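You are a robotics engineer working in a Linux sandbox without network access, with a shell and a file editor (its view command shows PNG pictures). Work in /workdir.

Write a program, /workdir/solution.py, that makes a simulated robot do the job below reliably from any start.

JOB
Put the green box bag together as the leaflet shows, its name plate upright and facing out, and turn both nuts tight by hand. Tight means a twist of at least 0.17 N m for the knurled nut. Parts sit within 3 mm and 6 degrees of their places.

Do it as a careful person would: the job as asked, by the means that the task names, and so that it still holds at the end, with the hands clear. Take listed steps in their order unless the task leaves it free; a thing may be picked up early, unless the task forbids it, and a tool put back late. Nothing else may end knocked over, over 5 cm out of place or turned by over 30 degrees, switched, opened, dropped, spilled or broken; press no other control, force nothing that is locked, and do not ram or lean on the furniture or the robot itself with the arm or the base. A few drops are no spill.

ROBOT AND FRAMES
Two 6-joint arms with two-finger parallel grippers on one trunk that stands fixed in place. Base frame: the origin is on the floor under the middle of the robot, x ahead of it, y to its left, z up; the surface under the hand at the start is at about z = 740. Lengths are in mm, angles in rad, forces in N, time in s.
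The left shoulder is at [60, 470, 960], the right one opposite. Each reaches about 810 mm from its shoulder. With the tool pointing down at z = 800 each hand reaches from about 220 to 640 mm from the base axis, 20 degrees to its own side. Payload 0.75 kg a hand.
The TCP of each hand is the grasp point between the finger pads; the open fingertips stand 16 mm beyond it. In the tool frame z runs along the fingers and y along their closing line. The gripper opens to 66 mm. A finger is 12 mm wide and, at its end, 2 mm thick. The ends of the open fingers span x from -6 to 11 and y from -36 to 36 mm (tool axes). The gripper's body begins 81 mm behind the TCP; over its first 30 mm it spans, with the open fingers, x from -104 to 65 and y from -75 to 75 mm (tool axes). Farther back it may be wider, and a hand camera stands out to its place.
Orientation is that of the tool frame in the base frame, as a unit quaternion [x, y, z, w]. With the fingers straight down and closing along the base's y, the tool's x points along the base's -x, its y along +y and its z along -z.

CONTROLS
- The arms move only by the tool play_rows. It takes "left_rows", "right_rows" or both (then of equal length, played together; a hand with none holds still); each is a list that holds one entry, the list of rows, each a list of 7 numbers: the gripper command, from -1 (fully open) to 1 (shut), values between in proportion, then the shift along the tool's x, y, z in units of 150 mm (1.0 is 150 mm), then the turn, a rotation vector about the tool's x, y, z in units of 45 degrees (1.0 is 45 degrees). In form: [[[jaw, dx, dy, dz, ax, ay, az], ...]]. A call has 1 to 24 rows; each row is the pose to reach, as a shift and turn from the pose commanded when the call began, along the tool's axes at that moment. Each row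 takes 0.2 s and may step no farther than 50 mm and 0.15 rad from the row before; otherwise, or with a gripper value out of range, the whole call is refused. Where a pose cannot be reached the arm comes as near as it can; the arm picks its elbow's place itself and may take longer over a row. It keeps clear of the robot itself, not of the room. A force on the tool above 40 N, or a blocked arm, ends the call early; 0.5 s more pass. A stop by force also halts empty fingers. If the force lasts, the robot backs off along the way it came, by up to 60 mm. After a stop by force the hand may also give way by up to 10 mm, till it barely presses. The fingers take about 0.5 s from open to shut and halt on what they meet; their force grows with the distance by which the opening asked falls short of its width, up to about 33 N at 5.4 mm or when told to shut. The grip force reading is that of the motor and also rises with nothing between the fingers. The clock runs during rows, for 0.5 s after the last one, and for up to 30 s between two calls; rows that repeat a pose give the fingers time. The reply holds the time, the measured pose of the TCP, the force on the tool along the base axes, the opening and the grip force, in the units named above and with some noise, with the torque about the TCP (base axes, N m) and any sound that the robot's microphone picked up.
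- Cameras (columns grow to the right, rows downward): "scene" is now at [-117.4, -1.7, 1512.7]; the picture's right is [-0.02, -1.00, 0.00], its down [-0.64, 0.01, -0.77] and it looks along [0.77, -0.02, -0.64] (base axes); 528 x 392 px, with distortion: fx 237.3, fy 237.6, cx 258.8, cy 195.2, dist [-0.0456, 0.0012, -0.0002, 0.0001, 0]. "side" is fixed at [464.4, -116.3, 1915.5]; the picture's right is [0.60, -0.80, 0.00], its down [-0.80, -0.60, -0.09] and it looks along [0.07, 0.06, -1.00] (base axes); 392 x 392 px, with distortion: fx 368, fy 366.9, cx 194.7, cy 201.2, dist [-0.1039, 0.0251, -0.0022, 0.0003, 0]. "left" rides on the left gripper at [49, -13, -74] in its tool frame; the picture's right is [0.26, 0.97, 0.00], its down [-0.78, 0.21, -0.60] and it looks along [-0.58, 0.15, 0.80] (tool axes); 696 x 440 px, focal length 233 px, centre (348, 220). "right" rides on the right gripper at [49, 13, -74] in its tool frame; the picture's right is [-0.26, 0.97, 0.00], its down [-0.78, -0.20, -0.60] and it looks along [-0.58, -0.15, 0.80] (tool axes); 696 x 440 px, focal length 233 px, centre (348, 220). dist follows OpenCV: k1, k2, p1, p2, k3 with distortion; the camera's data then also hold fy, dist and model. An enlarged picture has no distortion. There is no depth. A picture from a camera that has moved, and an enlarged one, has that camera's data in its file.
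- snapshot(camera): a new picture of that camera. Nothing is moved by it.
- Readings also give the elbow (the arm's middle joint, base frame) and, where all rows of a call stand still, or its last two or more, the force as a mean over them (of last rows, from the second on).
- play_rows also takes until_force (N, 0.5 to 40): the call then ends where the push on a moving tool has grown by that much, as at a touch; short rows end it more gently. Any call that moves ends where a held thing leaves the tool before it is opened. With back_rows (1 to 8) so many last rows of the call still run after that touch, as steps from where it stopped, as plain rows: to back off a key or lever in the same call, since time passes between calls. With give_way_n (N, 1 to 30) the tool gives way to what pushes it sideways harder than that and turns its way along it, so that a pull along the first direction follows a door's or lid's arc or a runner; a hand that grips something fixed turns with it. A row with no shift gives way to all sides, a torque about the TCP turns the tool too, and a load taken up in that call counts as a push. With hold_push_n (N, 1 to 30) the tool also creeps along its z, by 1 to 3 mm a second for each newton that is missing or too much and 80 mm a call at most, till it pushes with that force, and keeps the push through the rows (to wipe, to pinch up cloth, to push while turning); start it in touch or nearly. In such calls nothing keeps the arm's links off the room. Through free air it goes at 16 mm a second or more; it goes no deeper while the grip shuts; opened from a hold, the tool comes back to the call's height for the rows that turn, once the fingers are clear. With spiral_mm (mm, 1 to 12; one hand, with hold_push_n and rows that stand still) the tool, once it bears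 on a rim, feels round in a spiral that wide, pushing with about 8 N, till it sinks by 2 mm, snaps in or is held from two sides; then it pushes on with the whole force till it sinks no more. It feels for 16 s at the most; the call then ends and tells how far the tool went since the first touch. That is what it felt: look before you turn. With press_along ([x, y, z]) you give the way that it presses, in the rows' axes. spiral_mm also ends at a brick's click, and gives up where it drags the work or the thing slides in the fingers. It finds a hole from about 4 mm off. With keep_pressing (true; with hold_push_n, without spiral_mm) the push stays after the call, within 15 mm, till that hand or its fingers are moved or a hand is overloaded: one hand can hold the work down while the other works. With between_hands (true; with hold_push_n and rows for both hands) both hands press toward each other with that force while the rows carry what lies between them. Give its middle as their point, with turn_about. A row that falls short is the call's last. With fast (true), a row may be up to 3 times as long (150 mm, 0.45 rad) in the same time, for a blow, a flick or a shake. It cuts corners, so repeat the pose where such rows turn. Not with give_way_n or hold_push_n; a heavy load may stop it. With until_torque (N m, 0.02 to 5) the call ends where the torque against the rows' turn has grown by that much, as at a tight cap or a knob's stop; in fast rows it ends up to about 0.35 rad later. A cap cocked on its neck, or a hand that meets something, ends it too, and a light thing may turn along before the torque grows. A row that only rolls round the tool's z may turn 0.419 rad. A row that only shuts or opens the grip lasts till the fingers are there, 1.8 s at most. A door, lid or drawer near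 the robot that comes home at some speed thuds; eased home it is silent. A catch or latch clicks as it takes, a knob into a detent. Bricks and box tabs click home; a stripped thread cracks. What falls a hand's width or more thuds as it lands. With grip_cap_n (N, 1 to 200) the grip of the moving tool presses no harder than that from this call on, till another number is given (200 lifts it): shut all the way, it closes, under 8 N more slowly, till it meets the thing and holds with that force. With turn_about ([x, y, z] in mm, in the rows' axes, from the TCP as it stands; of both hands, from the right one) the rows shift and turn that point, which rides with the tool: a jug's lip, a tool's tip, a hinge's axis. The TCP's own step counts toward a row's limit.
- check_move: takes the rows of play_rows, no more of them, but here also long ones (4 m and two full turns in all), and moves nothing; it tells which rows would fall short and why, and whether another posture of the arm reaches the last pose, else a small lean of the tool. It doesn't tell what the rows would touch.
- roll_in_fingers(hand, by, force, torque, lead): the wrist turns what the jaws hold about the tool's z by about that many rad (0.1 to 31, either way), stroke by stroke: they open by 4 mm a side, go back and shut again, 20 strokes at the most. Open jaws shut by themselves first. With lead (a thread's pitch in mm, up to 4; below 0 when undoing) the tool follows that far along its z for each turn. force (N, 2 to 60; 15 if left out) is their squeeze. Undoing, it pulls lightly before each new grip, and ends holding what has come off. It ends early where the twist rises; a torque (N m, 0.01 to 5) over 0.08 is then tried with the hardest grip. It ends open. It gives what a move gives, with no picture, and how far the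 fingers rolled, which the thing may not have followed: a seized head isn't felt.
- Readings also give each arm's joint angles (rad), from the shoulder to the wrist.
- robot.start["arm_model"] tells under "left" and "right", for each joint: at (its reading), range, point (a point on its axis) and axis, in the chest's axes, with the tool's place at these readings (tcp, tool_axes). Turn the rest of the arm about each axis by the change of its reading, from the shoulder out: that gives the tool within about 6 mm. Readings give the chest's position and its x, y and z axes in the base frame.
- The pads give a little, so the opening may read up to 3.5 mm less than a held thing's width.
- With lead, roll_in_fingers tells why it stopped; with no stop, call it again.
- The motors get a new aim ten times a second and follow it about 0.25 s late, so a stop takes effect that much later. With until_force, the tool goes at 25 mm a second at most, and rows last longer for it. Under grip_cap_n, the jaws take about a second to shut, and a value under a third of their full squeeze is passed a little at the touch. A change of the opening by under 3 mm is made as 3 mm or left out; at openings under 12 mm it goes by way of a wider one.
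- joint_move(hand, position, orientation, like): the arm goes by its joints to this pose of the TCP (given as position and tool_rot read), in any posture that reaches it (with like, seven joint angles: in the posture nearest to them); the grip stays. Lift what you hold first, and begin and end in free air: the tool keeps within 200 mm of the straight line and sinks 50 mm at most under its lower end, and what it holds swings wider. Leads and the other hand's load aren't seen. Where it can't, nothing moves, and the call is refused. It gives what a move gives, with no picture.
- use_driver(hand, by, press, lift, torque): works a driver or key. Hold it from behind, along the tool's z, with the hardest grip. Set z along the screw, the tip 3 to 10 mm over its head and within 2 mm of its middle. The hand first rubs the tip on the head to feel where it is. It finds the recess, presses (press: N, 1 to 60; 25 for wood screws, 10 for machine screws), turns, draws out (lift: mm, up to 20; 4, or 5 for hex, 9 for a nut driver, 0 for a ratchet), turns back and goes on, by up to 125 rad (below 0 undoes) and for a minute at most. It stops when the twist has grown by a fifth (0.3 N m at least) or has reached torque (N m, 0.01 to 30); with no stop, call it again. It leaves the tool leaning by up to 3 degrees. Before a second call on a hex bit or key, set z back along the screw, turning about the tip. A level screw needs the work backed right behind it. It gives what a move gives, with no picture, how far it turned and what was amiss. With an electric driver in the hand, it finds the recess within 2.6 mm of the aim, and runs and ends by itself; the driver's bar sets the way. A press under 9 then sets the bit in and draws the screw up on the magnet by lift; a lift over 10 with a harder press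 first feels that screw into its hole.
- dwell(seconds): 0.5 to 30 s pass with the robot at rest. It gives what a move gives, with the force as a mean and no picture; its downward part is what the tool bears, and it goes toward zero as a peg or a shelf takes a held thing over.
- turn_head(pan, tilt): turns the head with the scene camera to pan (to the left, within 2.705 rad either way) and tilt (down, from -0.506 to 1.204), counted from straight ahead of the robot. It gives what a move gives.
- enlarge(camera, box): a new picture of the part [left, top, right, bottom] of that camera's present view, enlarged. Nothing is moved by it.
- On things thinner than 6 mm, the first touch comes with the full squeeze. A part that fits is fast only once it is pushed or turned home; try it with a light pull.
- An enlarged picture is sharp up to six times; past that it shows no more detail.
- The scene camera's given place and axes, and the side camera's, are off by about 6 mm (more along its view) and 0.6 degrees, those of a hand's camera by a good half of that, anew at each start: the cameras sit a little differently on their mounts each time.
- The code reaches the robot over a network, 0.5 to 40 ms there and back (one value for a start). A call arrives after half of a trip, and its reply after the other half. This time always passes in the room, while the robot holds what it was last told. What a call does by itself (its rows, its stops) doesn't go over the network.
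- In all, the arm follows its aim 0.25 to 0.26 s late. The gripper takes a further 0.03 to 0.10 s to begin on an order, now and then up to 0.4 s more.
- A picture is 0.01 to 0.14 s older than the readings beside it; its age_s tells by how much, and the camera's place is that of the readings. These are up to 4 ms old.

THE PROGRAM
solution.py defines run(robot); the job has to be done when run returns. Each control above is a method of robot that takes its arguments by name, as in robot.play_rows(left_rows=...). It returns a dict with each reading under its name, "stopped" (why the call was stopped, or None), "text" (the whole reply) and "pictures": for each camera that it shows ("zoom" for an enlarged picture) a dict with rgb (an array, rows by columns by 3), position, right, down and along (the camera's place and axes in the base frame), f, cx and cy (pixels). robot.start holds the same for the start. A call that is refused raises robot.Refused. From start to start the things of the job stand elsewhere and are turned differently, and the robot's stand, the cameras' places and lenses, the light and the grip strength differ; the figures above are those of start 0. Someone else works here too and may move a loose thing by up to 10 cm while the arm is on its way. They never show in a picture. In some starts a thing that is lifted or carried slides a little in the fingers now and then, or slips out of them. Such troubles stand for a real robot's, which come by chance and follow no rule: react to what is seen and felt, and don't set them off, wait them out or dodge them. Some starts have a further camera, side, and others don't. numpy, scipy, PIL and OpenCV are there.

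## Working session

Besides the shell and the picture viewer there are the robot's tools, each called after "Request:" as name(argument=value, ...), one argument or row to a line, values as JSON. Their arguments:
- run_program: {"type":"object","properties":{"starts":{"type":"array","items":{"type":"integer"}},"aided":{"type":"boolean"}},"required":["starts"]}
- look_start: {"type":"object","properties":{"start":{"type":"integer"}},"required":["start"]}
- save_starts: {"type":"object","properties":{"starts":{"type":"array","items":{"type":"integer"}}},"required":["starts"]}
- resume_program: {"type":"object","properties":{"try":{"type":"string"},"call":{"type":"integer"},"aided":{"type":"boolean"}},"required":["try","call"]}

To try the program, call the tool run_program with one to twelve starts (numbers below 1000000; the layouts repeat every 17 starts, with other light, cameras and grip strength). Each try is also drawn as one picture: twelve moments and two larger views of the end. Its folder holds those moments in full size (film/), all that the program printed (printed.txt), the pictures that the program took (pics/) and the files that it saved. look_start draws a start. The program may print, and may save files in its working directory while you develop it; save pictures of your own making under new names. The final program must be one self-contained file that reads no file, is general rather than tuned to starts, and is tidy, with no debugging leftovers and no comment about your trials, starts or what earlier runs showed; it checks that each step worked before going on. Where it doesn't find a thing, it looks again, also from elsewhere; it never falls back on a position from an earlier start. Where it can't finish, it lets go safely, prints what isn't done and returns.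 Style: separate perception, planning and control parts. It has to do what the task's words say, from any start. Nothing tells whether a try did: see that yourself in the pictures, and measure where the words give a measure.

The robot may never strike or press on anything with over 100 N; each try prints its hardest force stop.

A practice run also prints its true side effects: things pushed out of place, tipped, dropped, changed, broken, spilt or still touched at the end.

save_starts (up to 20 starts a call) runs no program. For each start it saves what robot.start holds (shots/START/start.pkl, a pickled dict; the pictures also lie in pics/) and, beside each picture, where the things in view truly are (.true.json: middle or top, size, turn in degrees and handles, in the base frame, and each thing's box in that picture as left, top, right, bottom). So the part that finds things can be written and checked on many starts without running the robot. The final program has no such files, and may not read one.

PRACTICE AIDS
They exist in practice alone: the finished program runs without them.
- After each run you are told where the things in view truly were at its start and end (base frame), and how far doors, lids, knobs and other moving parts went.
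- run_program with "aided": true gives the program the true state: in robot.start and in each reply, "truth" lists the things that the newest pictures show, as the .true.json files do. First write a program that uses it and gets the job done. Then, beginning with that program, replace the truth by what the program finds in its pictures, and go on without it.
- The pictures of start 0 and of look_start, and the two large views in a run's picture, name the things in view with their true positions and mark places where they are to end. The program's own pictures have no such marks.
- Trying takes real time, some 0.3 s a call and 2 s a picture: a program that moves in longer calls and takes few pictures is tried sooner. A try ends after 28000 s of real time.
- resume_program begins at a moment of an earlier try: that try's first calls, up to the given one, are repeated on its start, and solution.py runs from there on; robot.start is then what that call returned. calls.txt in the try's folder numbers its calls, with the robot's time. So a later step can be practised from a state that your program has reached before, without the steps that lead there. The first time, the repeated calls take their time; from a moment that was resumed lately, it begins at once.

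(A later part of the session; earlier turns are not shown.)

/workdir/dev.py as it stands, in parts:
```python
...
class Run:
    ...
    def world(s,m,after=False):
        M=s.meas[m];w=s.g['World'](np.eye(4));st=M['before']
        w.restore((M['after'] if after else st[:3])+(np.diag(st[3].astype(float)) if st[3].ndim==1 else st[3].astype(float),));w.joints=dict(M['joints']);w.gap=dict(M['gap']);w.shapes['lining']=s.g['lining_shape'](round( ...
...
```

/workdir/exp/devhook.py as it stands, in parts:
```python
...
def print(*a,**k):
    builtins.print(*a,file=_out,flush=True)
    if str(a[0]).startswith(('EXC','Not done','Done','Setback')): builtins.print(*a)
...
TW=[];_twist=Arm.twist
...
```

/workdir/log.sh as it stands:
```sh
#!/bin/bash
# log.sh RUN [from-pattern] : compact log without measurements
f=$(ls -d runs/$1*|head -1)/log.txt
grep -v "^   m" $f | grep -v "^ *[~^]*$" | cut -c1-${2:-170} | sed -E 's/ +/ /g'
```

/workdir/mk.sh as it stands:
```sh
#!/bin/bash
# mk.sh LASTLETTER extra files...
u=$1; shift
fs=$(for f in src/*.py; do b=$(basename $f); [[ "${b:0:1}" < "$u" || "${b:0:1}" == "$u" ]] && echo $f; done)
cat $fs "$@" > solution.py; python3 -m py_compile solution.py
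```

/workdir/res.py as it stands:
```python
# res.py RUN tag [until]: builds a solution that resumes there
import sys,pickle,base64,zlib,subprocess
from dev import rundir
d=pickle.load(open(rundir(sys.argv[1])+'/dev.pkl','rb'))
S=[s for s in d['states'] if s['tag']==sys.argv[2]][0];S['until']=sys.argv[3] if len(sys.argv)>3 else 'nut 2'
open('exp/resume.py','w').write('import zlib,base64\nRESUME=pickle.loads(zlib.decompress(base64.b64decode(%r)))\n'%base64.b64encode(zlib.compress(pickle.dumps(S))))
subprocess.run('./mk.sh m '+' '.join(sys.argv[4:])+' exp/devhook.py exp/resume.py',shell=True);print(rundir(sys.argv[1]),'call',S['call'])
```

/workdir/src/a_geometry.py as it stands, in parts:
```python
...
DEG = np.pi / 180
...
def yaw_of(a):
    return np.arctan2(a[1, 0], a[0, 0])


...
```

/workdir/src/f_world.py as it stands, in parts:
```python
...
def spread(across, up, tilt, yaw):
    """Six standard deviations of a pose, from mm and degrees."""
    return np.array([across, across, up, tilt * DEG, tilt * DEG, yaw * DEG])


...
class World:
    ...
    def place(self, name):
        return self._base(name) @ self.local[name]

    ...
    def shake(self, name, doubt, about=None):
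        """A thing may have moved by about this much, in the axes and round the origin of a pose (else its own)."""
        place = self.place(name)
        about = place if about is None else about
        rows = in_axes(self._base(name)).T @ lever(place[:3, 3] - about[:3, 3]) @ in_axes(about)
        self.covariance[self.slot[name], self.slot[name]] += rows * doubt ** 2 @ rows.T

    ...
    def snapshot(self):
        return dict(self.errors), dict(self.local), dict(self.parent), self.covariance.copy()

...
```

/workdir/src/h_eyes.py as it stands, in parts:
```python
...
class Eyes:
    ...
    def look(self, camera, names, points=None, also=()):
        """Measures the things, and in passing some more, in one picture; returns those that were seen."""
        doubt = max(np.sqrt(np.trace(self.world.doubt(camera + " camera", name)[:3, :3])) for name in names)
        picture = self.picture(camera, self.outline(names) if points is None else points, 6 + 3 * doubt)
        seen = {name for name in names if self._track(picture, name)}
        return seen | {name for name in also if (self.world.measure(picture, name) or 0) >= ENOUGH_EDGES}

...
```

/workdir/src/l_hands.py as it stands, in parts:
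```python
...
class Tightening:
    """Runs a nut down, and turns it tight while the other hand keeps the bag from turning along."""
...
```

```bash
cd /workdir && cat > exp/strip.py <<'EOF'

_tt=Tightening._turn_tight
def _turn_tight(self):
    global TIGHT,FULL_GRIP
    r=_tt(self)
    if r>0.25:
        TIGHT,keep=0.9,TIGHT
        print(' '.join(TW));TW.clear()
        for FULL_GRIP in (21,200):
            print('further',FULL_GRIP,_tt(self));print(' '.join(TW));TW.clear()
        TIGHT=keep
        self.world.shake("bag", spread(3, 0, 0, 2));self.hand.eyes.look("scene",["bag"]);print('bag',self.world.place('bag')[:2,3],yaw_of(self.world.place('bag'))/DEG)
    return r
Tightening._turn_tight=_turn_tight
EOF
python3 res.py 019 "nut 1" "nut 2" exp/strip.py
```

```text
/workdir/runs/019_start5 call 425
```

Request:
resume_program(
  try="019_start5",
  call=425,
)

```text
start 5: the program ran to its end; ended at 1747 s after 738 calls; force stops 0; side effects: none; picture: runs/024_start5/film.png
truly, at the start (base frame, mm): bag lining middle [608.0, 251.0, 788.0], turned 93.0 degrees; divider middle [469.0, 488.0, 791.0], turned -82.0 degrees; divider middle [478.0, 421.0, 791.0], turned -82.0 degrees; mirror panel middle [488.0, 350.0, 790.0], turned -82.0 degrees; name plate middle [497.0, 282.0, 762.0], turned -82.0 degrees; bag rim middle [485.0, -254.0, 757.0], turned -107.0 degrees; bag handle middle [618.0, -158.0, 776.0], turned -79.0 degrees; leather washer middle [685.0, -225.0, 744.0], turned -77.0 degrees; leather washer middle [557.0, -4.0, 744.0], turned -163.0 degrees; knurled nut middle [481.0, 215.0, 751.0], turned 162.0 degrees; knurled nut middle [328.0, 242.0, 751.0], turned -159.0 degrees; box bag middle [466.0, 50.0, 807.0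], turned -90.0 degrees; panel holder middle [483.0, 387.0, 752.0], turned -82.0 degrees
truly, at the end (base frame, mm): bag lining middle [265.0, 4.0, 796.0], turned -99.0 degrees; divider middle [270.0, 37.0, 798.0], turned -9.0 degrees; divider middle [259.0, -30.0, 798.0], turned -9.0 degrees; mirror panel middle [265.0, 4.0, 797.0], turned -99.0 degrees; name plate middle [226.0, 10.0, 825.0], turned -99.0 degrees; bag rim middle [264.0, 4.0, 847.0], turned 82.0 degrees; bag handle middle [264.0, 3.0, 886.0], turned 82.0 degrees; leather washer middle [250.0, -90.0, 860.0], turned 60.0 degrees; leather washer middle [278.0, 97.0, 860.0], turned 79.0 degrees; knurled nut middle [249.0, -90.0, 875.0], turned 17.0 degrees; knurled nut middle [279.0, 97.0, 876.0], turned -164.0 degrees
```

```bash
cd /workdir && ./log.sh 024 460 | grep -v settle | head -90
```

```text
 review_table c425-427 1s ba29 ho79 re62 nu93 nu92 unknown []
 take c427-440 1s nut 1 left lean 0 gap 22.4 off [-1.96 0.09 -3.53 -0.15 -0.68 0.02]
 _takes c444-453 0s True height 6.1
 _take_anew c455-460 0s nut 6.4 in hand [-1.24 0.13 21.04] gap 23.7 bag [263.79 8.03] -88.0
 _take_anew c462-467 0s nut 5.8 in hand [-1.85 0.03 23.87] gap 24.0 bag [263.65 7.22] -88.2
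 _take_anew c469-482 0s nut 5.1 in hand [ 0.95 0.06 21.41] gap 24.0 bag [263.35 6.47] -88.2
 _take_anew c484-489 0s nut 4.1 in hand [ 1.16 -0.39 19.16] gap 24.0 bag [263.06 6.94] -88.0
 _take_anew c491-502 0s nut 3.3 in hand [ 1.4 -0.37 21.55] gap 23.7 bag [263.64 6.38] -88.1
 _take_anew c504-509 0s nut 2.3 in hand [ 0.88 -0.26 19.17] gap 23.7 bag [263.3 7.25] -87.6
 STOP 511 play_rows stopped in row 16 (left hand): the torque grew by the amount asked; the commanded pose is now the measured one
 steady_bag c513-524 1s right F [-0.7, -0.6, 1.4]
 _take_anew c524-529 0s nut 1.8 in hand [-0.47 0.59 21.17] gap 23.0 bag [263.64 8.03] -87.6
 _turn_tight c524-608 1s 0.22 z 21.4 13/30/23.0 8/23/23.0 13/35/23.0 18/32/23.0 18/38/23.0 12/38/23.0 18/37/23.0 18/37/23.0 10/34/23.0 16/32/23.0 13/28/23.0 19/37/23.0 19/40/23.0 18/27/23.0 19/39/23.0 17/38/23.0 20/31/23.0 19/30/23.0 19/41/23.0 19/38/23.0 18/43/23.0 19/38/23.0 19/39/23.0 19/34/23.4 20/34/23.4 20/31/23.4 19/33/23.4 21/35/23.4 20/30/23.4 19/29/23.4 19/31/23.4 22/40/23.4
 _take_anew c608-612 0s nut 1.6 in hand [ 0.06 -1.55 21.91] gap 23.7 bag [264.15 8.3 ] -88.8
 STOP 613 play_rows stopped in row 3 (left hand): the torque grew by the amount asked; the commanded pose is now the measured one
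 _take_anew c615-619 0s nut 1.4 in hand [-0.93 0.08 22.11] gap 23.0 bag [263.01 8.45] -88.4
19/30/23.0 20/30/23.0 19/34/23.0 18/29/23.0 24/38/23.0 21/35/23.4 22/26/23.4 26/35/23.4 25/34/23.4 26/36/23.4 27/42/23.4
 _take_anew c671-675 0s nut 1.4 in hand [-0.23 -0.79 21.98] gap 23.0 bag [264.39 7.97] -88.5
further 21 0.195
12/24/23.0 17/33/23.4 13/25/23.4 12/30/23.4 15/27/23.4 17/35/23.4 18/30/23.7 15/35/23.7 19/30/23.7 18/34/24.0 20/29/24.0 20/28/24.0 19/28/24.0 16/34/24.0 9/25/24.0 3/15/23.7 12/21/23.7 11/23/23.4 14/25/23.4 16/29/23.4 18/31/23.4 5/14/23.0 7/18/23.0 5/21/22.7 9/18/22.7 3/15/22.4 5/22/22.4 13/28/22.4 -9/2/20.5 -7/2/20.2 -5/4/19.8 -4/14/19.5
 _take_anew c718-728 0s nut 1.5 in hand [ 2.4 -0.65 18.96] gap 22.4 bag [263.89 9. ] -89.2
further 200 0.256
17/29/22.4 20/27/22.4 17/31/22.4 15/21/22.4 14/28/22.4 19/34/22.4 16/29/22.4 22/38/22.4 16/33/22.4 21/34/22.4 19/36/22.4 22/34/22.4 24/38/22.4 21/35/22.4 24/42/22.4 21/32/22.4 21/32/22.4 26/40/22.4 20/35/22.4 11/26/22.4 9/23/22.4 16/32/22.4 12/29/22.4 19/35/22.4 18/37/22.4 18/27/22.4 20/29/22.4 18/29/22.4 18/31/22.4 19/33/22.4 2/19/22.4 4/22/22.4
bag [259.92 11.15] -90.13574322440348
 _turn_tight c615-811 2s 0.27 z 17.1 
== _height_in_bag c819-820 0s left 1.5
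== _height_in_bag c823-824 0s scene 1.1
== fit c425-824 8s ('nut 1',) t=1373 clock 1263.2 [ 0.03 0.07 1.14 0.06 -0.11 0. ]
 review_table c824-826 1s ba31 ho79 re63 nu93 unknown []
 take c826-841 0s nut 2 left lean 15 gap 23.0 off [-1.05 -0.11 -2.6 -0.12 -0.78 -0.01]
 set_down c841-851 0s left F [1.1, -1.9, -1.5]
 take c854-867 0s nut 2 right lean 0 gap 22.4 off [-3.32 0.26 -1.12 -0.02 -0.3 -0.08]
 _takes c871-879 0s True height 5.6
 _take_anew c881-891 0s nut 6.8 in hand [ 1.25 0.21 21.43] gap 23.7 bag [261.57 9.28] -90.9
 _take_anew c893-902 0s nut 5.8 in hand [ 2.53 -0.15 20.08] gap 23.7 bag [261.65 7.73] -91.3
 _take_anew c904-909 0s nut 4.9 in hand [ 1.04 -0.18 18.12] gap 22.7 bag [261.86 6.48] -92.0
 _take_anew c911-922 0s nut 4.0 in hand [ 2.06 -0.47 18.22] gap 22.7 bag [261.71 4.71] -92.4
 _take_anew c924-933 0s nut 3.0 in hand [ 1.99 0.39 18.45] gap 22.7 bag [261.68 3.72] -93.2
 _take_anew c935-944 0s nut 2.1 in hand [ 1.34 0.34 20.81] gap 23.7 bag [261.19 2.09] -93.8
 _take_anew c946-955 0s nut 1.1 in hand [ 2.19 -0.8 19.01] gap 23.0 bag [260.83 0.12] -94.3
 STOP 956 play_rows stopped in row 7 (right hand): the torque grew by the amount asked; the commanded pose is now the measured one
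 steady_bag c958-966 0s left F [-0.5, 3.9, 8.2]
 _take_anew c966-970 0s nut 0.8 in hand [ 0. 0.99 21.16] gap 23.0 bag [261.43 -1.83] -94.2
 _turn_tight c966-1005 0s 0.17 z 21.0 4/31/23.0 3/35/23.0 5/27/23.0 9/32/23.0 6/24/23.0 8/28/23.0 7/33/23.0 7/27/23.0 5/23/23.0 5/27/23.0 8/31/23.0 6/24/23.0 8/28/23.0 7/34/23.0 2/25/23.0 9/33/23.0 7/19/23.0 9/26/23.0 8/32/23.0 8/25/23.0 13/33/23.0 9/31/23.0 4/23/23.0 8/30/23.0 16/32/23.0 16/31/23.0 18/36/23.0 16/33/23.0 15/46/23.0 13/30/23.0 15/38/23.0 10/28/23.0
 _take_anew c1005-1009 0s nut 0.7 in hand [-1.36 0.16 22.08] gap 24.0 bag [260.37 -2.04] -94.9
 STOP 1010 play_rows stopped in row 3 (right hand): the torque grew by the amount asked; the commanded pose is now the measured one
 _take_anew c1012-1016 0s nut 0.5 in hand [-2.84 -0.36 23.09] gap 23.4 bag [260.03 -2. ] -94.8
 STOP 1055 play_rows stopped in row 1 (right hand): the held thing left the tool; the commanded pose is now the measured one
 _turn_tight c1012-1059 0s 0.20 z 24.2 14/33/23.4 12/33/23.4 7/21/23.4 13/37/23.4 18/34/23.4 19/36/23.4 11/37/23.4 15/35/23.4 5/25/23.0 1/25/23.0 8/29/23.0 14/28/22.7 13/35/22.7 16/39/22.7 18/31/22.7 16/38/22.7 20/33/22.7 5/32/22.7 15/37/22.7 9/34/22.7 17/41/22.7 17/36/22.7 17/37/22.7 16/37/22.7 18/37/22.7 20/38/22.4 17/38/22.4 14/35/22.4 9/33/22.4 -11/18/21.1 3/-0/0.0 2/6/0.0
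 _take_anew c1059-1069 0s nut 0.6 in hand [ 2.24 0.45 20.47] gap 24.3 bag [258. -1.9] -97.4
 STOP 1070 play_rows stopped in row 6 (right hand): the torque grew by the amount asked; the commanded pose is now the measured one
 _take_anew c1072-1076 0s nut 0.4 in hand [ 3.64 1.13 19.21] gap 23.7 bag [258.42 -1.88] -97.1
 _turn_tight c1072-1150 1s 0.25 z 18.0 19/49/23.7 19/40/23.7 19/51/23.7 22/39/23.7 21/47/23.7 25/47/23.7 19/44/23.7 22/44/23.7 19/39/23.7 18/38/23.7 15/45/23.7 19/44/23.7 18/44/24.0 16/49/24.0 17/32/23.7 13/45/23.7 8/35/23.7 6/32/23.7 9/30/23.4 1/29/23.4 -1/17/23.0 0/24/23.0 -4/19/22.7 9/28/22.4 9/37/22.4 18/46/22.4 20/49/22.4 20/38/22.4 18/49/22.4 19/44/22.4 19/45/22.4 18/41/22.4
== _height_in_bag c1158-1159 0s right 0.4
== _height_in_bag c1162-1163 0s scene -0.2
== fit c824-1163 19s ('nut 2',) t=2769 clock 1746.5 [ 0.14 -0.35 -0.22 0.33 -0.02 0. ]
```

View /workdir/runs/024_start5/film.png

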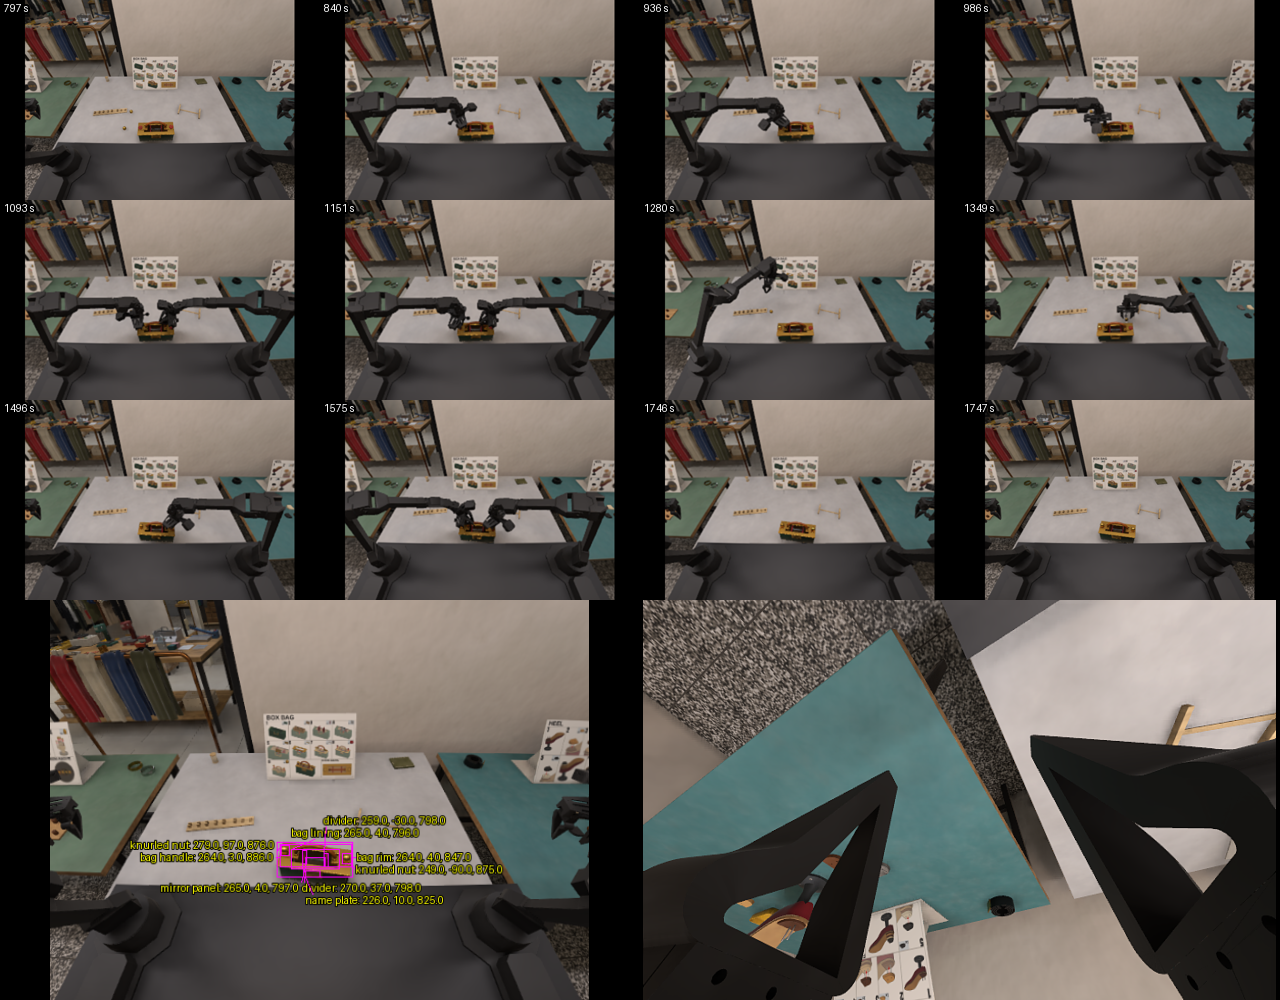

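```bash
cd /workdir && sed -n '523,531p' runs/024_start5/calls.txt | cut -c1-220; cat > solution.py <<'EOF'
import numpy as np
def run(robot):
    H='left';S={'jaw':-0.12,'r':robot.start}
    def rows(angles,**k):
        r=robot.play_rows(**{H+'_rows':[[[S['jaw'],0,0,0,0,0,a/(np.pi/4)] for a in angles]]},**k);S['r']=r;return r
    def truth():
        r=robot.snapshot(camera=H);T=r['truth']
        T=T['things'] if isinstance(T,dict) and 'things' in T else T
        if not S.get('shown'): print(str(T)[:900]);S['shown']=1
        n=[t for t in T if 'nut' in t['name'] and t['centre'][1]>50 and t['centre'][2]>800];b=[t for t in T if 'rim' in t['name'] or 'handle' in t['name']]
        key=[k for k in n[0] if 'turn' in k or 'yaw' in k][0]
        return n[0][key],b[0][key] if b else None,n[0]['centre']
    def show(tag,r):
        print(tag,'q6 %.1f'%(-r[H+'_joint angles'][6]*57.3),'Mz',r[H+'_moment'][2],'gap',r[H+'_finger_gap'],'G',r[H+'_grip_force'],'p',r[H+'_position'],'STOP' if r['stopped'] else '',truth(),flush=True)
    def regrip(cap):
        S['jaw']=-0.12;rows([0]*3);back=-(2.6-S['r'][H+'_joint angles'][6])
        rows(np.linspace(0,back,int(abs(back)/0.4)+2)[1:]);S['jaw']=1;show('grip %d'%cap,rows([0]*5,grip_cap_n=cap))
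    for cap,rate,n,rep in ((21,0.03,5,6),(21,0.03,5,4),(21,0.13,3,2),(21,0.13,3,2),(21,0.4,1,2),(200,0.03,5,4),(200,0.03,5,4),(200,0.13,3,2),(200,0.13,3,2),(200,0.4,1,2)):
        regrip(cap)
        for k in range(rep): show('  rate %.2f'%rate,rows(rate*np.arange(1,n+1)))
    S['jaw']=-0.12;rows([0]*3)
EOF
```

```text
523 1007.6 s play_rows
524 1012.7 s play_rows
525 1013.8 s play_rows
526 1015.6 s play_rows
527 1017.4 s play_rows
528 1017.4 s enlarge
529 1019.4 s play_rows
530 1020.1 s play_rows
531 1020.9 s play_rows
```

Request:
resume_program(
  try="024_start5",
  call=528,
  aided=true,
)

```text
start 5: the program ran to its end; ended at 1102 s after 101 calls; force stops 0; side effects: bag handle is still touched; bag collar does not stay where it was left; picture: runs/025_start5/film.png
truly, at the start (base frame, mm): bag lining middle [608.0, 251.0, 788.0], turned 93.0 degrees; divider middle [469.0, 488.0, 791.0], turned -82.0 degrees; divider middle [478.0, 421.0, 791.0], turned -82.0 degrees; mirror panel middle [488.0, 350.0, 790.0], turned -82.0 degrees; name plate middle [497.0, 282.0, 762.0], turned -82.0 degrees; bag rim middle [485.0, -254.0, 757.0], turned -107.0 degrees; bag handle middle [618.0, -158.0, 776.0], turned -79.0 degrees; leather washer middle [685.0, -225.0, 744.0], turned -77.0 degrees; leather washer middle [557.0, -4.0, 744.0], turned -163.0 degrees; knurled nut middle [481.0, 215.0, 751.0], turned 162.0 degrees; knurled nut middle [328.0, 242.0, 751.0], turned -159.0 degrees; box bag middle [466.0, 50.0, 807.0], turned -90.0 degrees; panel holder middle [483.0, 387.0, 752.0], turned -82.0 degrees
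truly, at the end (base frame, mm): bag lining middle [267.0, 17.0, 796.0], turned -89.0 degrees; divider middle [266.0, 51.0, 798.0], turned 1.0 degrees; divider middle [267.0, -16.0, 798.0], turned 1.0 degrees; mirror panel middle [267.0, 18.0, 797.0], turned -89.0 degrees; name plate middle [229.0, 16.0, 825.0], turned -89.0 degrees; bag rim middle [268.0, 17.0, 847.0], turned 91.0 degrees; bag handle middle [268.0, 16.0, 886.0], turned 91.0 degrees; leather washer middle [269.0, -78.0, 860.0], turned 70.0 degrees; leather washer middle [266.0, 111.0, 860.0], turned 89.0 degrees; knurled nut middle [481.0, 215.0, 751.0], turned 162.0 degrees; knurled nut middle [266.0, 111.0, 875.0], turned 92.0 degrees; box bag middle [263.0, 16.0, 806.0], turned -89.0 degrees; rim rest middle [484.0, -254.0, 747.0], turned -107.0 degrees; panel holder middle [481.0, 387.0, 752.0], turned -82.0 degrees
887.0]  (-141.0, 92.0, [265.0, 109.0, 876.0])
  rate 0.13 q6 -105.3 Mz 0.13 gap 23.4 G 19.6 p [265.2, 110.5, 887.0]  (-161.0, 92.0, [265.0, 109.0, 876.0])
grip 21 q6 -148.7 Mz -0.03 gap 23.4 G 19.6 p [265.2, 109.8, 886.7]  (-161.0, 92.0, [264.0, 109.0, 876.0])
  rate 0.40 q6 -126.6 Mz 0.05 gap 23.4 G 19.5 p [264.6, 110.0, 886.9]  (177.0, 92.0, [264.0, 109.0, 876.0])
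  rate 0.40 q6 -104.3 Mz 0.12 gap 23.4 G 19.2 p [264.6, 110.2, 886.8]  (155.0, 92.0, [265.0, 109.0, 876.0])
grip 200 q6 -148.7 Mz 0.0 gap 23.0 G 32.9 p [264.2, 110.2, 887.1]  (156.0, 92.0, [263.0, 109.0, 876.0])
  rate 0.03 q6 -141.3 Mz 0.1 gap 23.0 G 33.1 p [264.3, 110.3, 887.1]  (148.0, 92.0, [264.0, 109.0, 876.0])
  rate 0.03 q6 -132.4 Mz 0.14 gap 23.0 G 32.6 p [264.5, 110.4, 887.1]  (140.0, 92.0, [264.0, 109.0, 876.0])
  rate 0.03 q6 -123.9 Mz 0.11 gap 23.0 G 33.5 p [264.6, 110.5, 887.1]  (131.0, 92.0, [264.0, 109.0, 876.0])
  rate 0.03 q6 -115.6 Mz 0.17 gap 23.0 G 32.8 p [265.2, 110.6, 887.1]  (124.0, 91.0, [265.0, 109.0, 876.0])
grip 200 q6 -148.5 Mz 0.03 gap 23.7 G 32.8 p [264.4, 110.1, 887.2]  (124.0, 92.0, [264.0, 109.0, 875.0])
  rate 0.03 q6 -141.1 Mz 0.17 gap 23.7 G 32.7 p [265.3, 110.2, 887.0]  (117.0, 92.0, [264.0, 109.0, 875.0])
  rate 0.03 q6 -132.8 Mz 0.19 gap 23.7 G 32.9 p [265.7, 110.4, 887.0]  (108.0, 91.0, [265.0, 109.0, 875.0])
  rate 0.03 q6 -124.2 Mz 0.22 gap 23.7 G 33.0 p [265.8, 110.4, 887.0]  (100.0, 91.0, [265.0, 109.0, 875.0])
  rate 0.03 q6 -116.2 Mz 0.3 gap 23.7 G 33.7 p [265.4, 110.5, 887.2]  (92.0, 91.0, [265.0, 110.0, 875.0])
grip 200 q6 -148.7 Mz 0.01 gap 24.0 G 33.3 p [265.0, 110.4, 887.1]  (93.0, 91.0, [264.0, 109.0, 875.0])
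  rate 0.13 q6 -128.0 Mz 0.25 gap 23.0 G 32.8 p [263.8, 108.4, 887.3]  (92.0, 91.0, [265.0, 110.0, 875.0])
  rate 0.13 q6 -104.0 Mz -0.03 gap 0.0 G 26.0 p [256.6, 102.6, 889.0] STOP (92.0, 90.0, [267.0, 111.0, 875.0])
grip 200 q6 -148.9 Mz 0.01 gap 0.0 G 25.6 p [255.6, 100.2, 889.4]  (96.0, 93.0, [256.0, 114.0, 875.0])
  rate 0.13 q6 -126.9 Mz -0.01 gap 0.0 G 25.7 p [255.0, 100.2, 889.5]  (96.0, 93.0, [256.0, 114.0, 874.0])
  rate 0.13 q6 -104.7 Mz 0.0 gap 0.0 G 25.8 p [254.5, 100.1, 889.5]  (96.0, 93.0, [257.0, 114.0, 874.0])
grip 200 q6 -149.0 Mz 0.01 gap 0.0 G 25.6 p [256.9, 100.4, 891.1]  (96.0, 93.0, [257.0, 114.0, 876.0])
  rate 0.40 q6 -126.0 Mz 0.02 gap 0.0 G 25.5 p [256.5, 100.3, 891.0]  (96.0, 93.0, [257.0, 114.0, 876.0])
  rate 0.40 q6 -103.5 Mz -0.01 gap 0.0 G 25.6 p [255.6, 100.3, 891.1]  (96.0, 93.0, [258.0, 114.0, 876.0])
```

```bash
cd /workdir && cut -c1-900 runs/025_start5/printed.txt | head -32
```

```text
[{'name': 'bag lining', 'centre': [267.0, 13.0, 797.0], 'size': [159.0, 61.0, 96.0], 'yaw': -88.0, 'tilt': 0, 'foot_top_z': [749.0, 844.0]}, {'name': 'divider', 'centre': [266.0, 48.0, 798.0], 'size': [54.0, 11.0, 90.0], 'yaw': 2.0, 'tilt': 0, 'foot_top_z': [753.0, 843.0]}, {'name': 'divider', 'centre': [268.0, -21.0, 798.0], 'size': [54.0, 11.0, 90.0], 'yaw': 2.0, 'tilt': 0, 'foot_top_z': [753.0, 843.0]}, {'name': 'mirror panel', 'centre': [268.0, 13.0, 797.0], 'size': [62.0, 5.0, 88.0], 'yaw': -88.0, 'tilt': 0, 'foot_top_z': [753.0, 841.0]}, {'name': 'name plate', 'centre': [229.0, 13.0, 826.0], 'size': [50.0, 4.0, 32.0], 'yaw': -88.0, 'tilt': 0, 'foot_top_z': [810.0, 842.0]}, {'name': 'bag rim', 'centre': [267.0, 14.0, 848.0], 'size': [224.0, 88.0, 6.0], 'yaw': 92.0, 'tilt': 0, 'foot_top_z': [845.0, 851.0]}, {'name': 'bag handle', 'centre': [267.0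, 13.0, 887.0], 'size': [218.0, 26.0, 
grip 21 q6 -149.0 Mz 0.0 gap 23.7 G 19.6 p [264.5, 110.5, 887.0]  (-63.0, 92.0, [264.0, 109.0, 876.0])
  rate 0.03 q6 -141.8 Mz 0.17 gap 23.4 G 19.3 p [265.3, 110.7, 886.9]  (-68.0, 92.0, [265.0, 109.0, 876.0])
  rate 0.03 q6 -133.1 Mz 0.16 gap 23.7 G 19.4 p [265.5, 110.6, 886.9]  (-74.0, 91.0, [265.0, 109.0, 876.0])
  rate 0.03 q6 -124.5 Mz 0.2 gap 24.0 G 20.3 p [264.9, 110.0, 887.0]  (-76.0, 91.0, [265.0, 110.0, 876.0])
  rate 0.03 q6 -115.5 Mz 0.13 gap 23.7 G 19.7 p [263.1, 109.1, 887.0]  (-77.0, 91.0, [264.0, 110.0, 876.0])
  rate 0.03 q6 -106.7 Mz 0.12 gap 23.0 G 16.8 p [262.1, 108.2, 887.1]  (-78.0, 91.0, [265.0, 110.0, 876.0])
  rate 0.03 q6 -98.3 Mz 0.09 gap 22.1 G 17.2 p [261.5, 107.3, 887.2]  (-78.0, 90.0, [266.0, 110.0, 876.0])
grip 21 q6 -149.2 Mz 0.02 gap 23.7 G 19.0 p [265.0, 110.0, 887.2]  (-77.0, 92.0, [264.0, 109.0, 876.0])
  rate 0.03 q6 -142.0 Mz 0.22 gap 23.4 G 18.3 p [265.3, 110.5, 887.3]  (-77.0, 92.0, [265.0, 110.0, 876.0])
  rate 0.03 q6 -133.6 Mz 0.22 gap 23.4 G 18.3 p [265.6, 110.9, 887.5]  (-85.0, 91.0, [265.0, 110.0, 876.0])
  rate 0.03 q6 -124.4 Mz 0.13 gap 23.7 G 19.4 p [265.8, 110.7, 887.5]  (-87.0, 91.0, [266.0, 110.0, 876.0])
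  rate 0.03 q6 -116.1 Mz 0.18 gap 23.7 G 19.9 p [265.6, 110.3, 887.3]  (-87.0, 91.0, [266.0, 110.0, 876.0])
grip 21 q6 -148.8 Mz -0.05 gap 24.0 G 19.1 p [265.4, 110.6, 887.5]  (-86.0, 92.0, [265.0, 109.0, 876.0])
  rate 0.13 q6 -126.7 Mz 0.05 gap 23.7 G 17.0 p [265.5, 109.9, 887.2]  (-97.0, 92.0, [265.0, 109.0, 876.0])
  rate 0.13 q6 -104.3 Mz 0.04 gap 23.7 G 17.1 p [265.3, 110.1, 887.1]  (-119.0, 92.0, [265.0, 109.0, 876.0])
grip 21 q6 -148.8 Mz -0.02 gap 23.4 G 19.5 p [265.7, 110.4, 887.1]  (-119.0, 92.0, [265.0, 109.0, 876.0])
  rate 0.13 q6 -127.4 Mz 0.06 gap 23.4 G 19.6 p [265.5, 110.4, 887.0]  (-141.0, 92.0, [265.0, 109.0, 876.0])
  rate 0.13 q6 -105.3 Mz 0.13 gap 23.4 G 19.6 p [265.2, 110.5, 887.0]  (-161.0, 92.0, [265.0, 109.0, 876.0])
grip 21 q6 -148.7 Mz -0.03 gap 23.4 G 19.6 p [265.2, 109.8, 886.7]  (-161.0, 92.0, [264.0, 109.0, 876.0])
  rate 0.40 q6 -126.6 Mz 0.05 gap 23.4 G 19.5 p [264.6, 110.0, 886.9]  (177.0, 92.0, [264.0, 109.0, 876.0])
  rate 0.40 q6 -104.3 Mz 0.12 gap 23.4 G 19.2 p [264.6, 110.2, 886.8]  (155.0, 92.0, [265.0, 109.0, 876.0])
grip 200 q6 -148.7 Mz 0.0 gap 23.0 G 32.9 p [264.2, 110.2, 887.1]  (156.0, 92.0, [263.0, 109.0, 876.0])
  rate 0.03 q6 -141.3 Mz 0.1 gap 23.0 G 33.1 p [264.3, 110.3, 887.1]  (148.0, 92.0, [264.0, 109.0, 876.0])
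  rate 0.03 q6 -132.4 Mz 0.14 gap 23.0 G 32.6 p [264.5, 110.4, 887.1]  (140.0, 92.0, [264.0, 109.0, 876.0])
  rate 0.03 q6 -123.9 Mz 0.11 gap 23.0 G 33.5 p [264.6, 110.5, 887.1]  (131.0, 92.0, [264.0, 109.0, 876.0])
  rate 0.03 q6 -115.6 Mz 0.17 gap 23.0 G 32.8 p [265.2, 110.6, 887.1]  (124.0, 91.0, [265.0, 109.0, 876.0])
grip 200 q6 -148.5 Mz 0.03 gap 23.7 G 32.8 p [264.4, 110.1, 887.2]  (124.0, 92.0, [264.0, 109.0, 875.0])
  rate 0.03 q6 -141.1 Mz 0.17 gap 23.7 G 32.7 p [265.3, 110.2, 887.0]  (117.0, 92.0, [264.0, 109.0, 875.0])
  rate 0.03 q6 -132.8 Mz 0.19 gap 23.7 G 32.9 p [265.7, 110.4, 887.0]  (108.0, 91.0, [265.0, 109.0, 875.0])
  rate 0.03 q6 -124.2 Mz 0.22 gap 23.7 G 33.0 p [265.8, 110.4, 887.0]  (100.0, 91.0, [265.0, 109.0, 875.0])
  rate 0.03 q6 -116.2 Mz 0.3 gap 23.7 G 33.7 p [265.4, 110.5, 887.2]  (92.0, 91.0, [265.0, 110.0, 875.0])
```

```bash
cd /workdir && head -1 runs/025_start5/printed.txt | cut -c800-; ls runs/025_start5 runs/025_start5/pics | head -20; cat runs/025_start5/pics/001*.json | head -50; sed -n '528,535p;575,590p' runs/025_start5/calls.txt
```

```text
op_z': [845.0, 851.0]}, {'name': 'bag handle', 'centre': [267.0, 13.0, 887.0], 'size': [218.0, 26.0, 
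runs/025_start5:
calls.txt
film
film.png
pics
printed.txt
solution.py

runs/025_start5/pics:
589_zoom.json
589_zoom.png
593_left.json
593_left.png
595_left.json
595_left.png
597_left.json
597_left.png
599_left.json
599_left.png
601_left.json
528 1017.4 s enlarge
529 1018.5 s play_rows
530 1019.3 s play_rows
531 1021.2 s play_rows
532 1021.2 s snapshot
533 1022.7 s play_rows
534 1022.7 s snapshot
535 1024.3 s play_rows
575 1058.8 s play_rows
576 1058.9 s snapshot
577 1059.6 s play_rows
578 1059.6 s snapshot
579 1060.3 s play_rows
580 1060.4 s snapshot
581 1061.7 s play_rows
582 1062.6 s play_rows
583 1064.3 s play_rows
584 1064.3 s snapshot
585 1065.9 s play_rows
586 1065.9 s snapshot
587 1067.4 s play_rows
588 1067.4 s snapshot
589 1069.0 s play_rows
590 1069.0 s snapshotcat: 'runs/025_start5/pics/001*.json': No such file or directory
```

```bash
cd /workdir && cat > exp/nutlab.py <<'EOF'
import numpy as np
class Lab:
    def __init__(s,robot,H='left'): s.robot,s.H,s.jaw,s.r,s.shown=robot,H,-0.12,robot.start,0
    def rows(s,angles,**k):
        s.r=r=s.robot.play_rows(**{s.H+'_rows':[[[s.jaw,0,0,0,0,0,a/(np.pi/4)] for a in angles]]},**k)
        for l in r['text'].split('\n'):
            if any(w in l.lower() for w in ('sound','hear','crack','click')): print('SOUND',l[:200])
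        return r
    def truth(s):
        r=s.robot.enlarge(camera='scene',box=[196,218,284,283]);T=r['truth']
        if not s.shown: print([t for t in T if 'nut' in t['name']]);s.shown=1
        near=lambda n:min([t for t in T if n in t['name']],key=lambda t:abs(t['centre'][1]-110)+abs(t['centre'][0]-264))
        n,w,b=near('nut'),near('washer'),near('rim')
        return f"nut {(n['yaw']-b['yaw']+30)%-360-30:.0f} washer {w['yaw']-b['yaw']:.0f} rim {b['yaw']:.0f} z "+' '.join(f"{near(k)['foot_top_z'][0]:.0f}/{near(k)['foot_top_z'][1]:.0f}" for k in ('nut','washer','handle','rim','lining','box bag'))
    def show(s,tag,r):
        H=s.H;print(tag,'q6 %.0f'%(-r[H+'_joint angles'][6]*57.3),'Mz',r[H+'_moment'][2],'gap',r[H+'_finger_gap'],'p',r[H+'_position'],'STOP' if r['stopped'] else '',s.truth(),flush=True)
    def regrip(s,cap):
        s.jaw=-0.12;s.rows([0]*3);back=-(2.6-s.r[s.H+'_joint angles'][6])
        s.rows(np.linspace(0,back,int(abs(back)/0.4)+2)[1:]);s.jaw=1;s.show('grip %d'%cap,s.rows([0]*5,grip_cap_n=cap))
    def series(s,plan):
        for cap,rate,n,rep in plan:
            s.regrip(cap)
            for k in range(rep):
                r=s.rows(rate*np.arange(1,n+1));s.show('  rate %.2f'%rate,r)
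                if r[s.H+'_moment'][2]>0.3: break
        s.jaw=-0.12;s.rows([0]*3)
EOF
cat exp/nutlab.py - > solution.py <<'EOF'
def run(robot):
    Lab(robot).series([(200,0.03,5,4)]*4+[(200,0.13,2,2)]*4)
EOF
```

```text
(no output)
```

Request:
resume_program(
  try="024_start5",
  call=528,
  aided=true,
)

```text
start 5: the program ran to its end; ended at 1082 s after 81 calls; force stops 0; side effects: bag handle is still touched; picture: runs/026_start5/film.png
truly, at the start (base frame, mm): bag lining middle [608.0, 251.0, 788.0], turned 93.0 degrees; divider middle [469.0, 488.0, 791.0], turned -82.0 degrees; divider middle [478.0, 421.0, 791.0], turned -82.0 degrees; mirror panel middle [488.0, 350.0, 790.0], turned -82.0 degrees; name plate middle [497.0, 282.0, 762.0], turned -82.0 degrees; bag rim middle [485.0, -254.0, 757.0], turned -107.0 degrees; bag handle middle [618.0, -158.0, 776.0], turned -79.0 degrees; leather washer middle [685.0, -225.0, 744.0], turned -77.0 degrees; leather washer middle [557.0, -4.0, 744.0], turned -163.0 degrees; knurled nut middle [481.0, 215.0, 751.0], turned 162.0 degrees; knurled nut middle [328.0, 242.0, 751.0], turned -159.0 degrees; box bag middle [466.0, 50.0, 807.0], turned -90.0 degrees; panel holder middle [483.0, 387.0, 752.0], turned -82.0 degrees
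truly, at the end (base frame, mm): bag lining middle [266.0, 13.0, 796.0], turned -89.0 degrees; divider middle [266.0, 48.0, 797.0], turned 1.0 degrees; divider middle [266.0, -21.0, 797.0], turned 1.0 degrees; mirror panel middle [266.0, 13.0, 796.0], turned -89.0 degrees; name plate middle [228.0, 14.0, 823.0], turned -89.0 degrees; bag rim middle [266.0, 14.0, 851.0], turned 91.0 degrees; bag handle middle [266.0, 16.0, 890.0], turned 91.0 degrees; leather washer middle [267.0, -81.0, 870.0], turned 69.0 degrees; leather washer middle [265.0, 109.0, 858.0], turned 89.0 degrees; knurled nut middle [481.0, 215.0, 751.0], turned 162.0 degrees; knurled nut middle [265.0, 109.0, 874.0], turned 92.0 degrees; box bag middle [262.0, 14.0, 805.0], turned -89.0 degrees; rim rest middle [484.0, -254.0, 747.0], turned -107.0 degrees; panel holder middle [481.0, 387.0, 752.0], turned -82.0 degrees
/923 844/850 749/844 740/874
  rate 0.03 q6 -115 Mz 0.09 gap 23.4 p [264.3, 110.0, 886.9]  nut -248 washer -1 rim 91 z 864/887 856/864 850/923 844/850 749/844 740/874
grip 200 q6 -148 Mz -0.02 gap 23.0 p [264.4, 110.0, 886.9]  nut -248 washer -1 rim 91 z 864/887 856/864 850/923 844/850 749/844 740/874
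  rate 0.03 q6 -141 Mz 0.05 gap 23.0 p [264.3, 110.0, 886.9]  nut -256 washer -1 rim 91 z 864/887 856/864 850/923 844/850 749/844 740/874
  rate 0.03 q6 -133 Mz 0.09 gap 23.0 p [264.1, 110.1, 886.9]  nut -264 washer -1 rim 91 z 864/887 856/864 850/923 844/850 749/844 740/874
  rate 0.03 q6 -124 Mz 0.05 gap 23.0 p [264.2, 110.1, 886.9]  nut -272 washer -1 rim 91 z 864/887 856/864 850/923 844/850 749/844 740/874
  rate 0.03 q6 -115 Mz 0.09 gap 23.0 p [264.5, 110.2, 886.9]  nut -281 washer -1 rim 91 z 864/887 856/864 850/923 844/850 749/844 740/874
grip 200 q6 -149 Mz 0.01 gap 23.4 p [264.8, 109.9, 887.0]  nut -281 washer -1 rim 91 z 864/887 856/864 850/923 844/850 749/844 740/874
  rate 0.13 q6 -135 Mz 0.13 gap 23.4 p [264.7, 109.9, 887.0]  nut -295 washer -1 rim 91 z 864/887 856/864 850/923 844/850 749/844 740/874
  rate 0.13 q6 -120 Mz 0.07 gap 23.4 p [264.6, 110.0, 886.9]  nut -310 washer -2 rim 91 z 864/887 856/864 850/923 844/850 749/844 739/874
grip 200 q6 -149 Mz -0.01 gap 23.7 p [264.6, 110.2, 887.0]  nut -310 washer -1 rim 91 z 864/887 856/864 850/923 844/850 749/844 740/874
  rate 0.13 q6 -135 Mz 0.07 gap 23.4 p [264.6, 109.9, 886.9]  nut -317 washer -1 rim 91 z 864/887 856/864 850/923 844/850 749/844 739/873
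  rate 0.13 q6 -120 Mz 0.08 gap 23.4 p [264.4, 110.2, 887.0]  nut -332 washer -2 rim 91 z 864/887 856/864 850/923 844/850 749/844 739/874
grip 200 q6 -149 Mz -0.01 gap 23.4 p [264.4, 110.2, 887.3]  nut -332 washer -1 rim 91 z 864/887 856/864 850/923 844/850 749/844 739/874
  rate 0.13 q6 -136 Mz 0.22 gap 23.4 p [265.1, 110.2, 887.3]  nut -344 washer -2 rim 91 z 864/887 856/864 850/923 844/850 749/844 739/874
  rate 0.13 q6 -121 Mz 0.27 gap 23.4 p [265.7, 110.2, 887.3]  nut -359 washer -2 rim 91 z 864/887 856/864 850/923 844/850 749/844 739/874
grip 200 q6 -149 Mz 0.01 gap 24.0 p [265.4, 110.1, 887.3]  nut -358 washer -1 rim 91 z 864/887 856/864 850/923 844/850 749/844 739/873
  rate 0.13 q6 -136 Mz 0.2 gap 23.4 p [264.9, 109.8, 887.3]  nut -359 washer -1 rim 91 z 864/887 856/864 850/923 844/850 748/844 739/873
  rate 0.13 q6 -121 Mz 0.29 gap 23.4 p [266.4, 110.8, 887.4]  nut -358 washer -1 rim 90 z 863/886 855/863 848/929 842/856 748/844 738/873
```

```bash
cd /workdir && cut -c1-700 runs/026_start5/printed.txt
```

```text
[{'name': 'knurled nut', 'centre': [481.0, 215.0, 751.0], 'size': [25.0, 25.0, 23.0], 'yaw': 162.0, 'tilt': 0, 'foot_top_z': [740.0, 763.0]}, {'name': 'knurled nut', 'centre': [263.0, 109.0, 876.0], 'size': [25.0, 25.0, 23.0], 'yaw': -62.0, 'tilt': 0, 'foot_top_z': [865.0, 888.0]}]
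grip 200 q6 -149 Mz -0.01 gap 23.0 p [264.3, 110.6, 887.1]  nut -154 washer -2 rim 92 z 865/888 857/865 851/923 845/851 749/844 740/874
  rate 0.03 q6 -141 Mz 0.07 gap 23.0 p [265.1, 110.8, 886.7]  nut -162 washer -2 rim 92 z 865/888 857/865 851/923 845/851 749/844 740/874
  rate 0.03 q6 -133 Mz 0.1 gap 23.0 p [265.8, 111.1, 886.9]  nut -169 washer -2 rim 91 z 865/888 857/865 851/923 845/851 749/845 740/874
  rate 0.03 q6 -125 Mz 0.16 gap 23.0 p [265.8, 111.3, 886.9]  nut -177 washer -2 rim 91 z 865/888 857/865 851/923 845/851 749/845 740/874
  rate 0.03 q6 -116 Mz 0.12 gap 23.0 p [266.1, 111.5, 886.9]  nut -186 washer -2 rim 91 z 865/888 857/865 851/923 845/851 749/845 740/874
grip 200 q6 -149 Mz 0.03 gap 24.0 p [264.2, 110.4, 887.0]  nut -186 washer -3 rim 92 z 865/888 857/865 851/923 845/851 749/844 740/874
  rate 0.03 q6 -141 Mz 0.09 gap 24.0 p [264.2, 110.3, 886.9]  nut -193 washer -2 rim 91 z 865/888 857/865 851/923 845/851 749/844 740/874
  rate 0.03 q6 -132 Mz 0.03 gap 24.0 p [264.0, 110.4, 887.0]  nut -202 washer -2 rim 91 z 865/888 857/865 850/923 844/851 749/845 740/874
  rate 0.03 q6 -123 Mz 0.05 gap 24.0 p [264.2, 110.4, 886.9]  nut -210 washer -2 rim 91 z 864/888 856/865 850/923 844/851 749/844 740/874
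  rate 0.03 q6 -114 Mz 0.05 gap 24.0 p [264.2, 110.5, 886.9]  nut -219 washer -2 rim 91 z 864/887 856/864 850/923 844/850 749/844 740/874
grip 200 q6 -149 Mz -0.07 gap 23.7 p [264.3, 110.0, 887.0]  nut -219 washer -2 rim 91 z 864/887 856/864 850/923 844/850 749/844 740/874
  rate 0.03 q6 -141 Mz 0.02 gap 23.4 p [264.1, 110.0, 887.0]  nut -224 washer -1 rim 91 z 864/887 856/864 850/923 844/851 749/844 740/874
  rate 0.03 q6 -132 Mz 0.03 gap 23.4 p [264.0, 110.1, 886.9]  nut -233 washer -1 rim 91 z 864/887 856/864 850/923 844/850 749/844 740/874
  rate 0.03 q6 -124 Mz 0.05 gap 23.4 p [263.9, 110.2, 887.0]  nut -240 washer -1 rim 91 z 864/887 856/864 850/923 844/850 749/844 740/874
  rate 0.03 q6 -115 Mz 0.09 gap 23.4 p [264.3, 110.0, 886.9]  nut -248 washer -1 rim 91 z 864/887 856/864 850/923 844/850 749/844 740/874
grip 200 q6 -148 Mz -0.02 gap 23.0 p [264.4, 110.0, 886.9]  nut -248 washer -1 rim 91 z 864/887 856/864 850/923 844/850 749/844 740/874
  rate 0.03 q6 -141 Mz 0.05 gap 23.0 p [264.3, 110.0, 886.9]  nut -256 washer -1 rim 91 z 864/887 856/864 850/923 844/850 749/844 740/874
  rate 0.03 q6 -133 Mz 0.09 gap 23.0 p [264.1, 110.1, 886.9]  nut -264 washer -1 rim 91 z 864/887 856/864 850/923 844/850 749/844 740/874
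  rate 0.03 q6 -124 Mz 0.05 gap 23.0 p [264.2, 110.1, 886.9]  nut -272 washer -1 rim 91 z 864/887 856/864 850/923 844/850 749/844 740/874
  rate 0.03 q6 -115 Mz 0.09 gap 23.0 p [264.5, 110.2, 886.9]  nut -281 washer -1 rim 91 z 864/887 856/864 850/923 844/850 749/844 740/874
grip 200 q6 -149 Mz 0.01 gap 23.4 p [264.8, 109.9, 887.0]  nut -281 washer -1 rim 91 z 864/887 856/864 850/923 844/850 749/844 740/874
  rate 0.13 q6 -135 Mz 0.13 gap 23.4 p [264.7, 109.9, 887.0]  nut -295 washer -1 rim 91 z 864/887 856/864 850/923 844/850 749/844 740/874
  rate 0.13 q6 -120 Mz 0.07 gap 23.4 p [264.6, 110.0, 886.9]  nut -310 washer -2 rim 91 z 864/887 856/864 850/923 844/850 749/844 739/874
grip 200 q6 -149 Mz -0.01 gap 23.7 p [264.6, 110.2, 887.0]  nut -310 washer -1 rim 91 z 864/887 856/864 850/923 844/850 749/844 740/874
  rate 0.13 q6 -135 Mz 0.07 gap 23.4 p [264.6, 109.9, 886.9]  nut -317 washer -1 rim 91 z 864/887 856/864 850/923 844/850 749/844 739/873
  rate 0.13 q6 -120 Mz 0.08 gap 23.4 p [264.4, 110.2, 887.0]  nut -332 washer -2 rim 91 z 864/887 856/864 850/923 844/850 749/844 739/874
grip 200 q6 -149 Mz -0.01 gap 23.4 p [264.4, 110.2, 887.3]  nut -332 washer -1 rim 91 z 864/887 856/864 850/923 844/850 749/844 739/874
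  rate 0.13 q6 -136 Mz 0.22 gap 23.4 p [265.1, 110.2, 887.3]  nut -344 washer -2 rim 91 z 864/887 856/864 850/923 844/850 749/844 739/874
  rate 0.13 q6 -121 Mz 0.27 gap 23.4 p [265.7, 110.2, 887.3]  nut -359 washer -2 rim 91 z 864/887 856/864 850/923 844/850 749/844 739/874
grip 200 q6 -149 Mz 0.01 gap 24.0 p [265.4, 110.1, 887.3]  nut -358 washer -1 rim 91 z 864/887 856/864 850/923 844/850 749/844 739/873
  rate 0.13 q6 -136 Mz 0.2 gap 23.4 p [264.9, 109.8, 887.3]  nut -359 washer -1 rim 91 z 864/887 856/864 850/923 844/850 748/844 739/873
  rate 0.13 q6 -121 Mz 0.29 gap 23.4 p [266.4, 110.8, 887.4]  nut -358 washer -1 rim 90 z 863/886 855/863 848/929 842/856 748/844 738/873
```

```bash
cd /workdir && grep -n "" runs/026_start5/calls.txt | tail -16; cat exp/nutlab.py - > solution.py <<'EOF'
def run(robot):
    L=Lab(robot);L.r=robot.dwell(seconds=0.5)
    def shift(x,z):
        L.r=robot.play_rows(left_rows=[[[L.jaw,x*s/150,0,z*s/150,0,0,0] for s in (.5,1,1)]])
    def trial(tag,cap=200,q=-127):
        L.jaw=-0.12;L.rows([0]*3);back=-(-q/57.3-L.r['left_joint angles'][6])
        L.rows(np.linspace(0,back,int(abs(back)/0.4)+2)[1:]);L.jaw=1;L.show(tag,L.rows([0]*5,grip_cap_n=cap));q0=L.r['left_joint angles'][6];out=[]
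        for k in range(9):
            r=L.rows([0.035]);out.append(f"{r['left_moment'][2]*100:.0f}/{(0.035*(k+1)-(q0-r['left_joint angles'][6]))*1000:.0f}/{r['left_finger_gap']}")
        L.show('    '+' '.join(out),r)
        L.jaw=-0.12;L.rows([0]*3);L.rows([-0.315])
    trial('as is')
    trial('weak',21)
    shift(0,5);trial('deeper');trial('deeper weak',21)
    shift(-2.5,0);trial('deeper x+');trial('deeper x+ weak',21)
    shift(0,-5);trial('x+')
    shift(5,0);trial('x-')
    shift(-2.5,10);trial('very deep');trial('very deep weak',21)
EOF
```

```text
594:594 1071.5 s play_rows
595:595 1073.2 s play_rows
596:596 1073.2 s enlarge
597:597 1074.2 s play_rows
598:598 1074.2 s enlarge
599:599 1075.1 s play_rows
600:600 1075.1 s enlarge
601:601 1076.4 s play_rows
602:602 1077.4 s play_rows
603:603 1079.1 s play_rows
604:604 1079.1 s enlarge
605:605 1080.0 s play_rows
606:606 1080.0 s enlarge
607:607 1081.0 s play_rows
608:608 1081.0 s enlarge
609:609 1082.3 s play_rows
```

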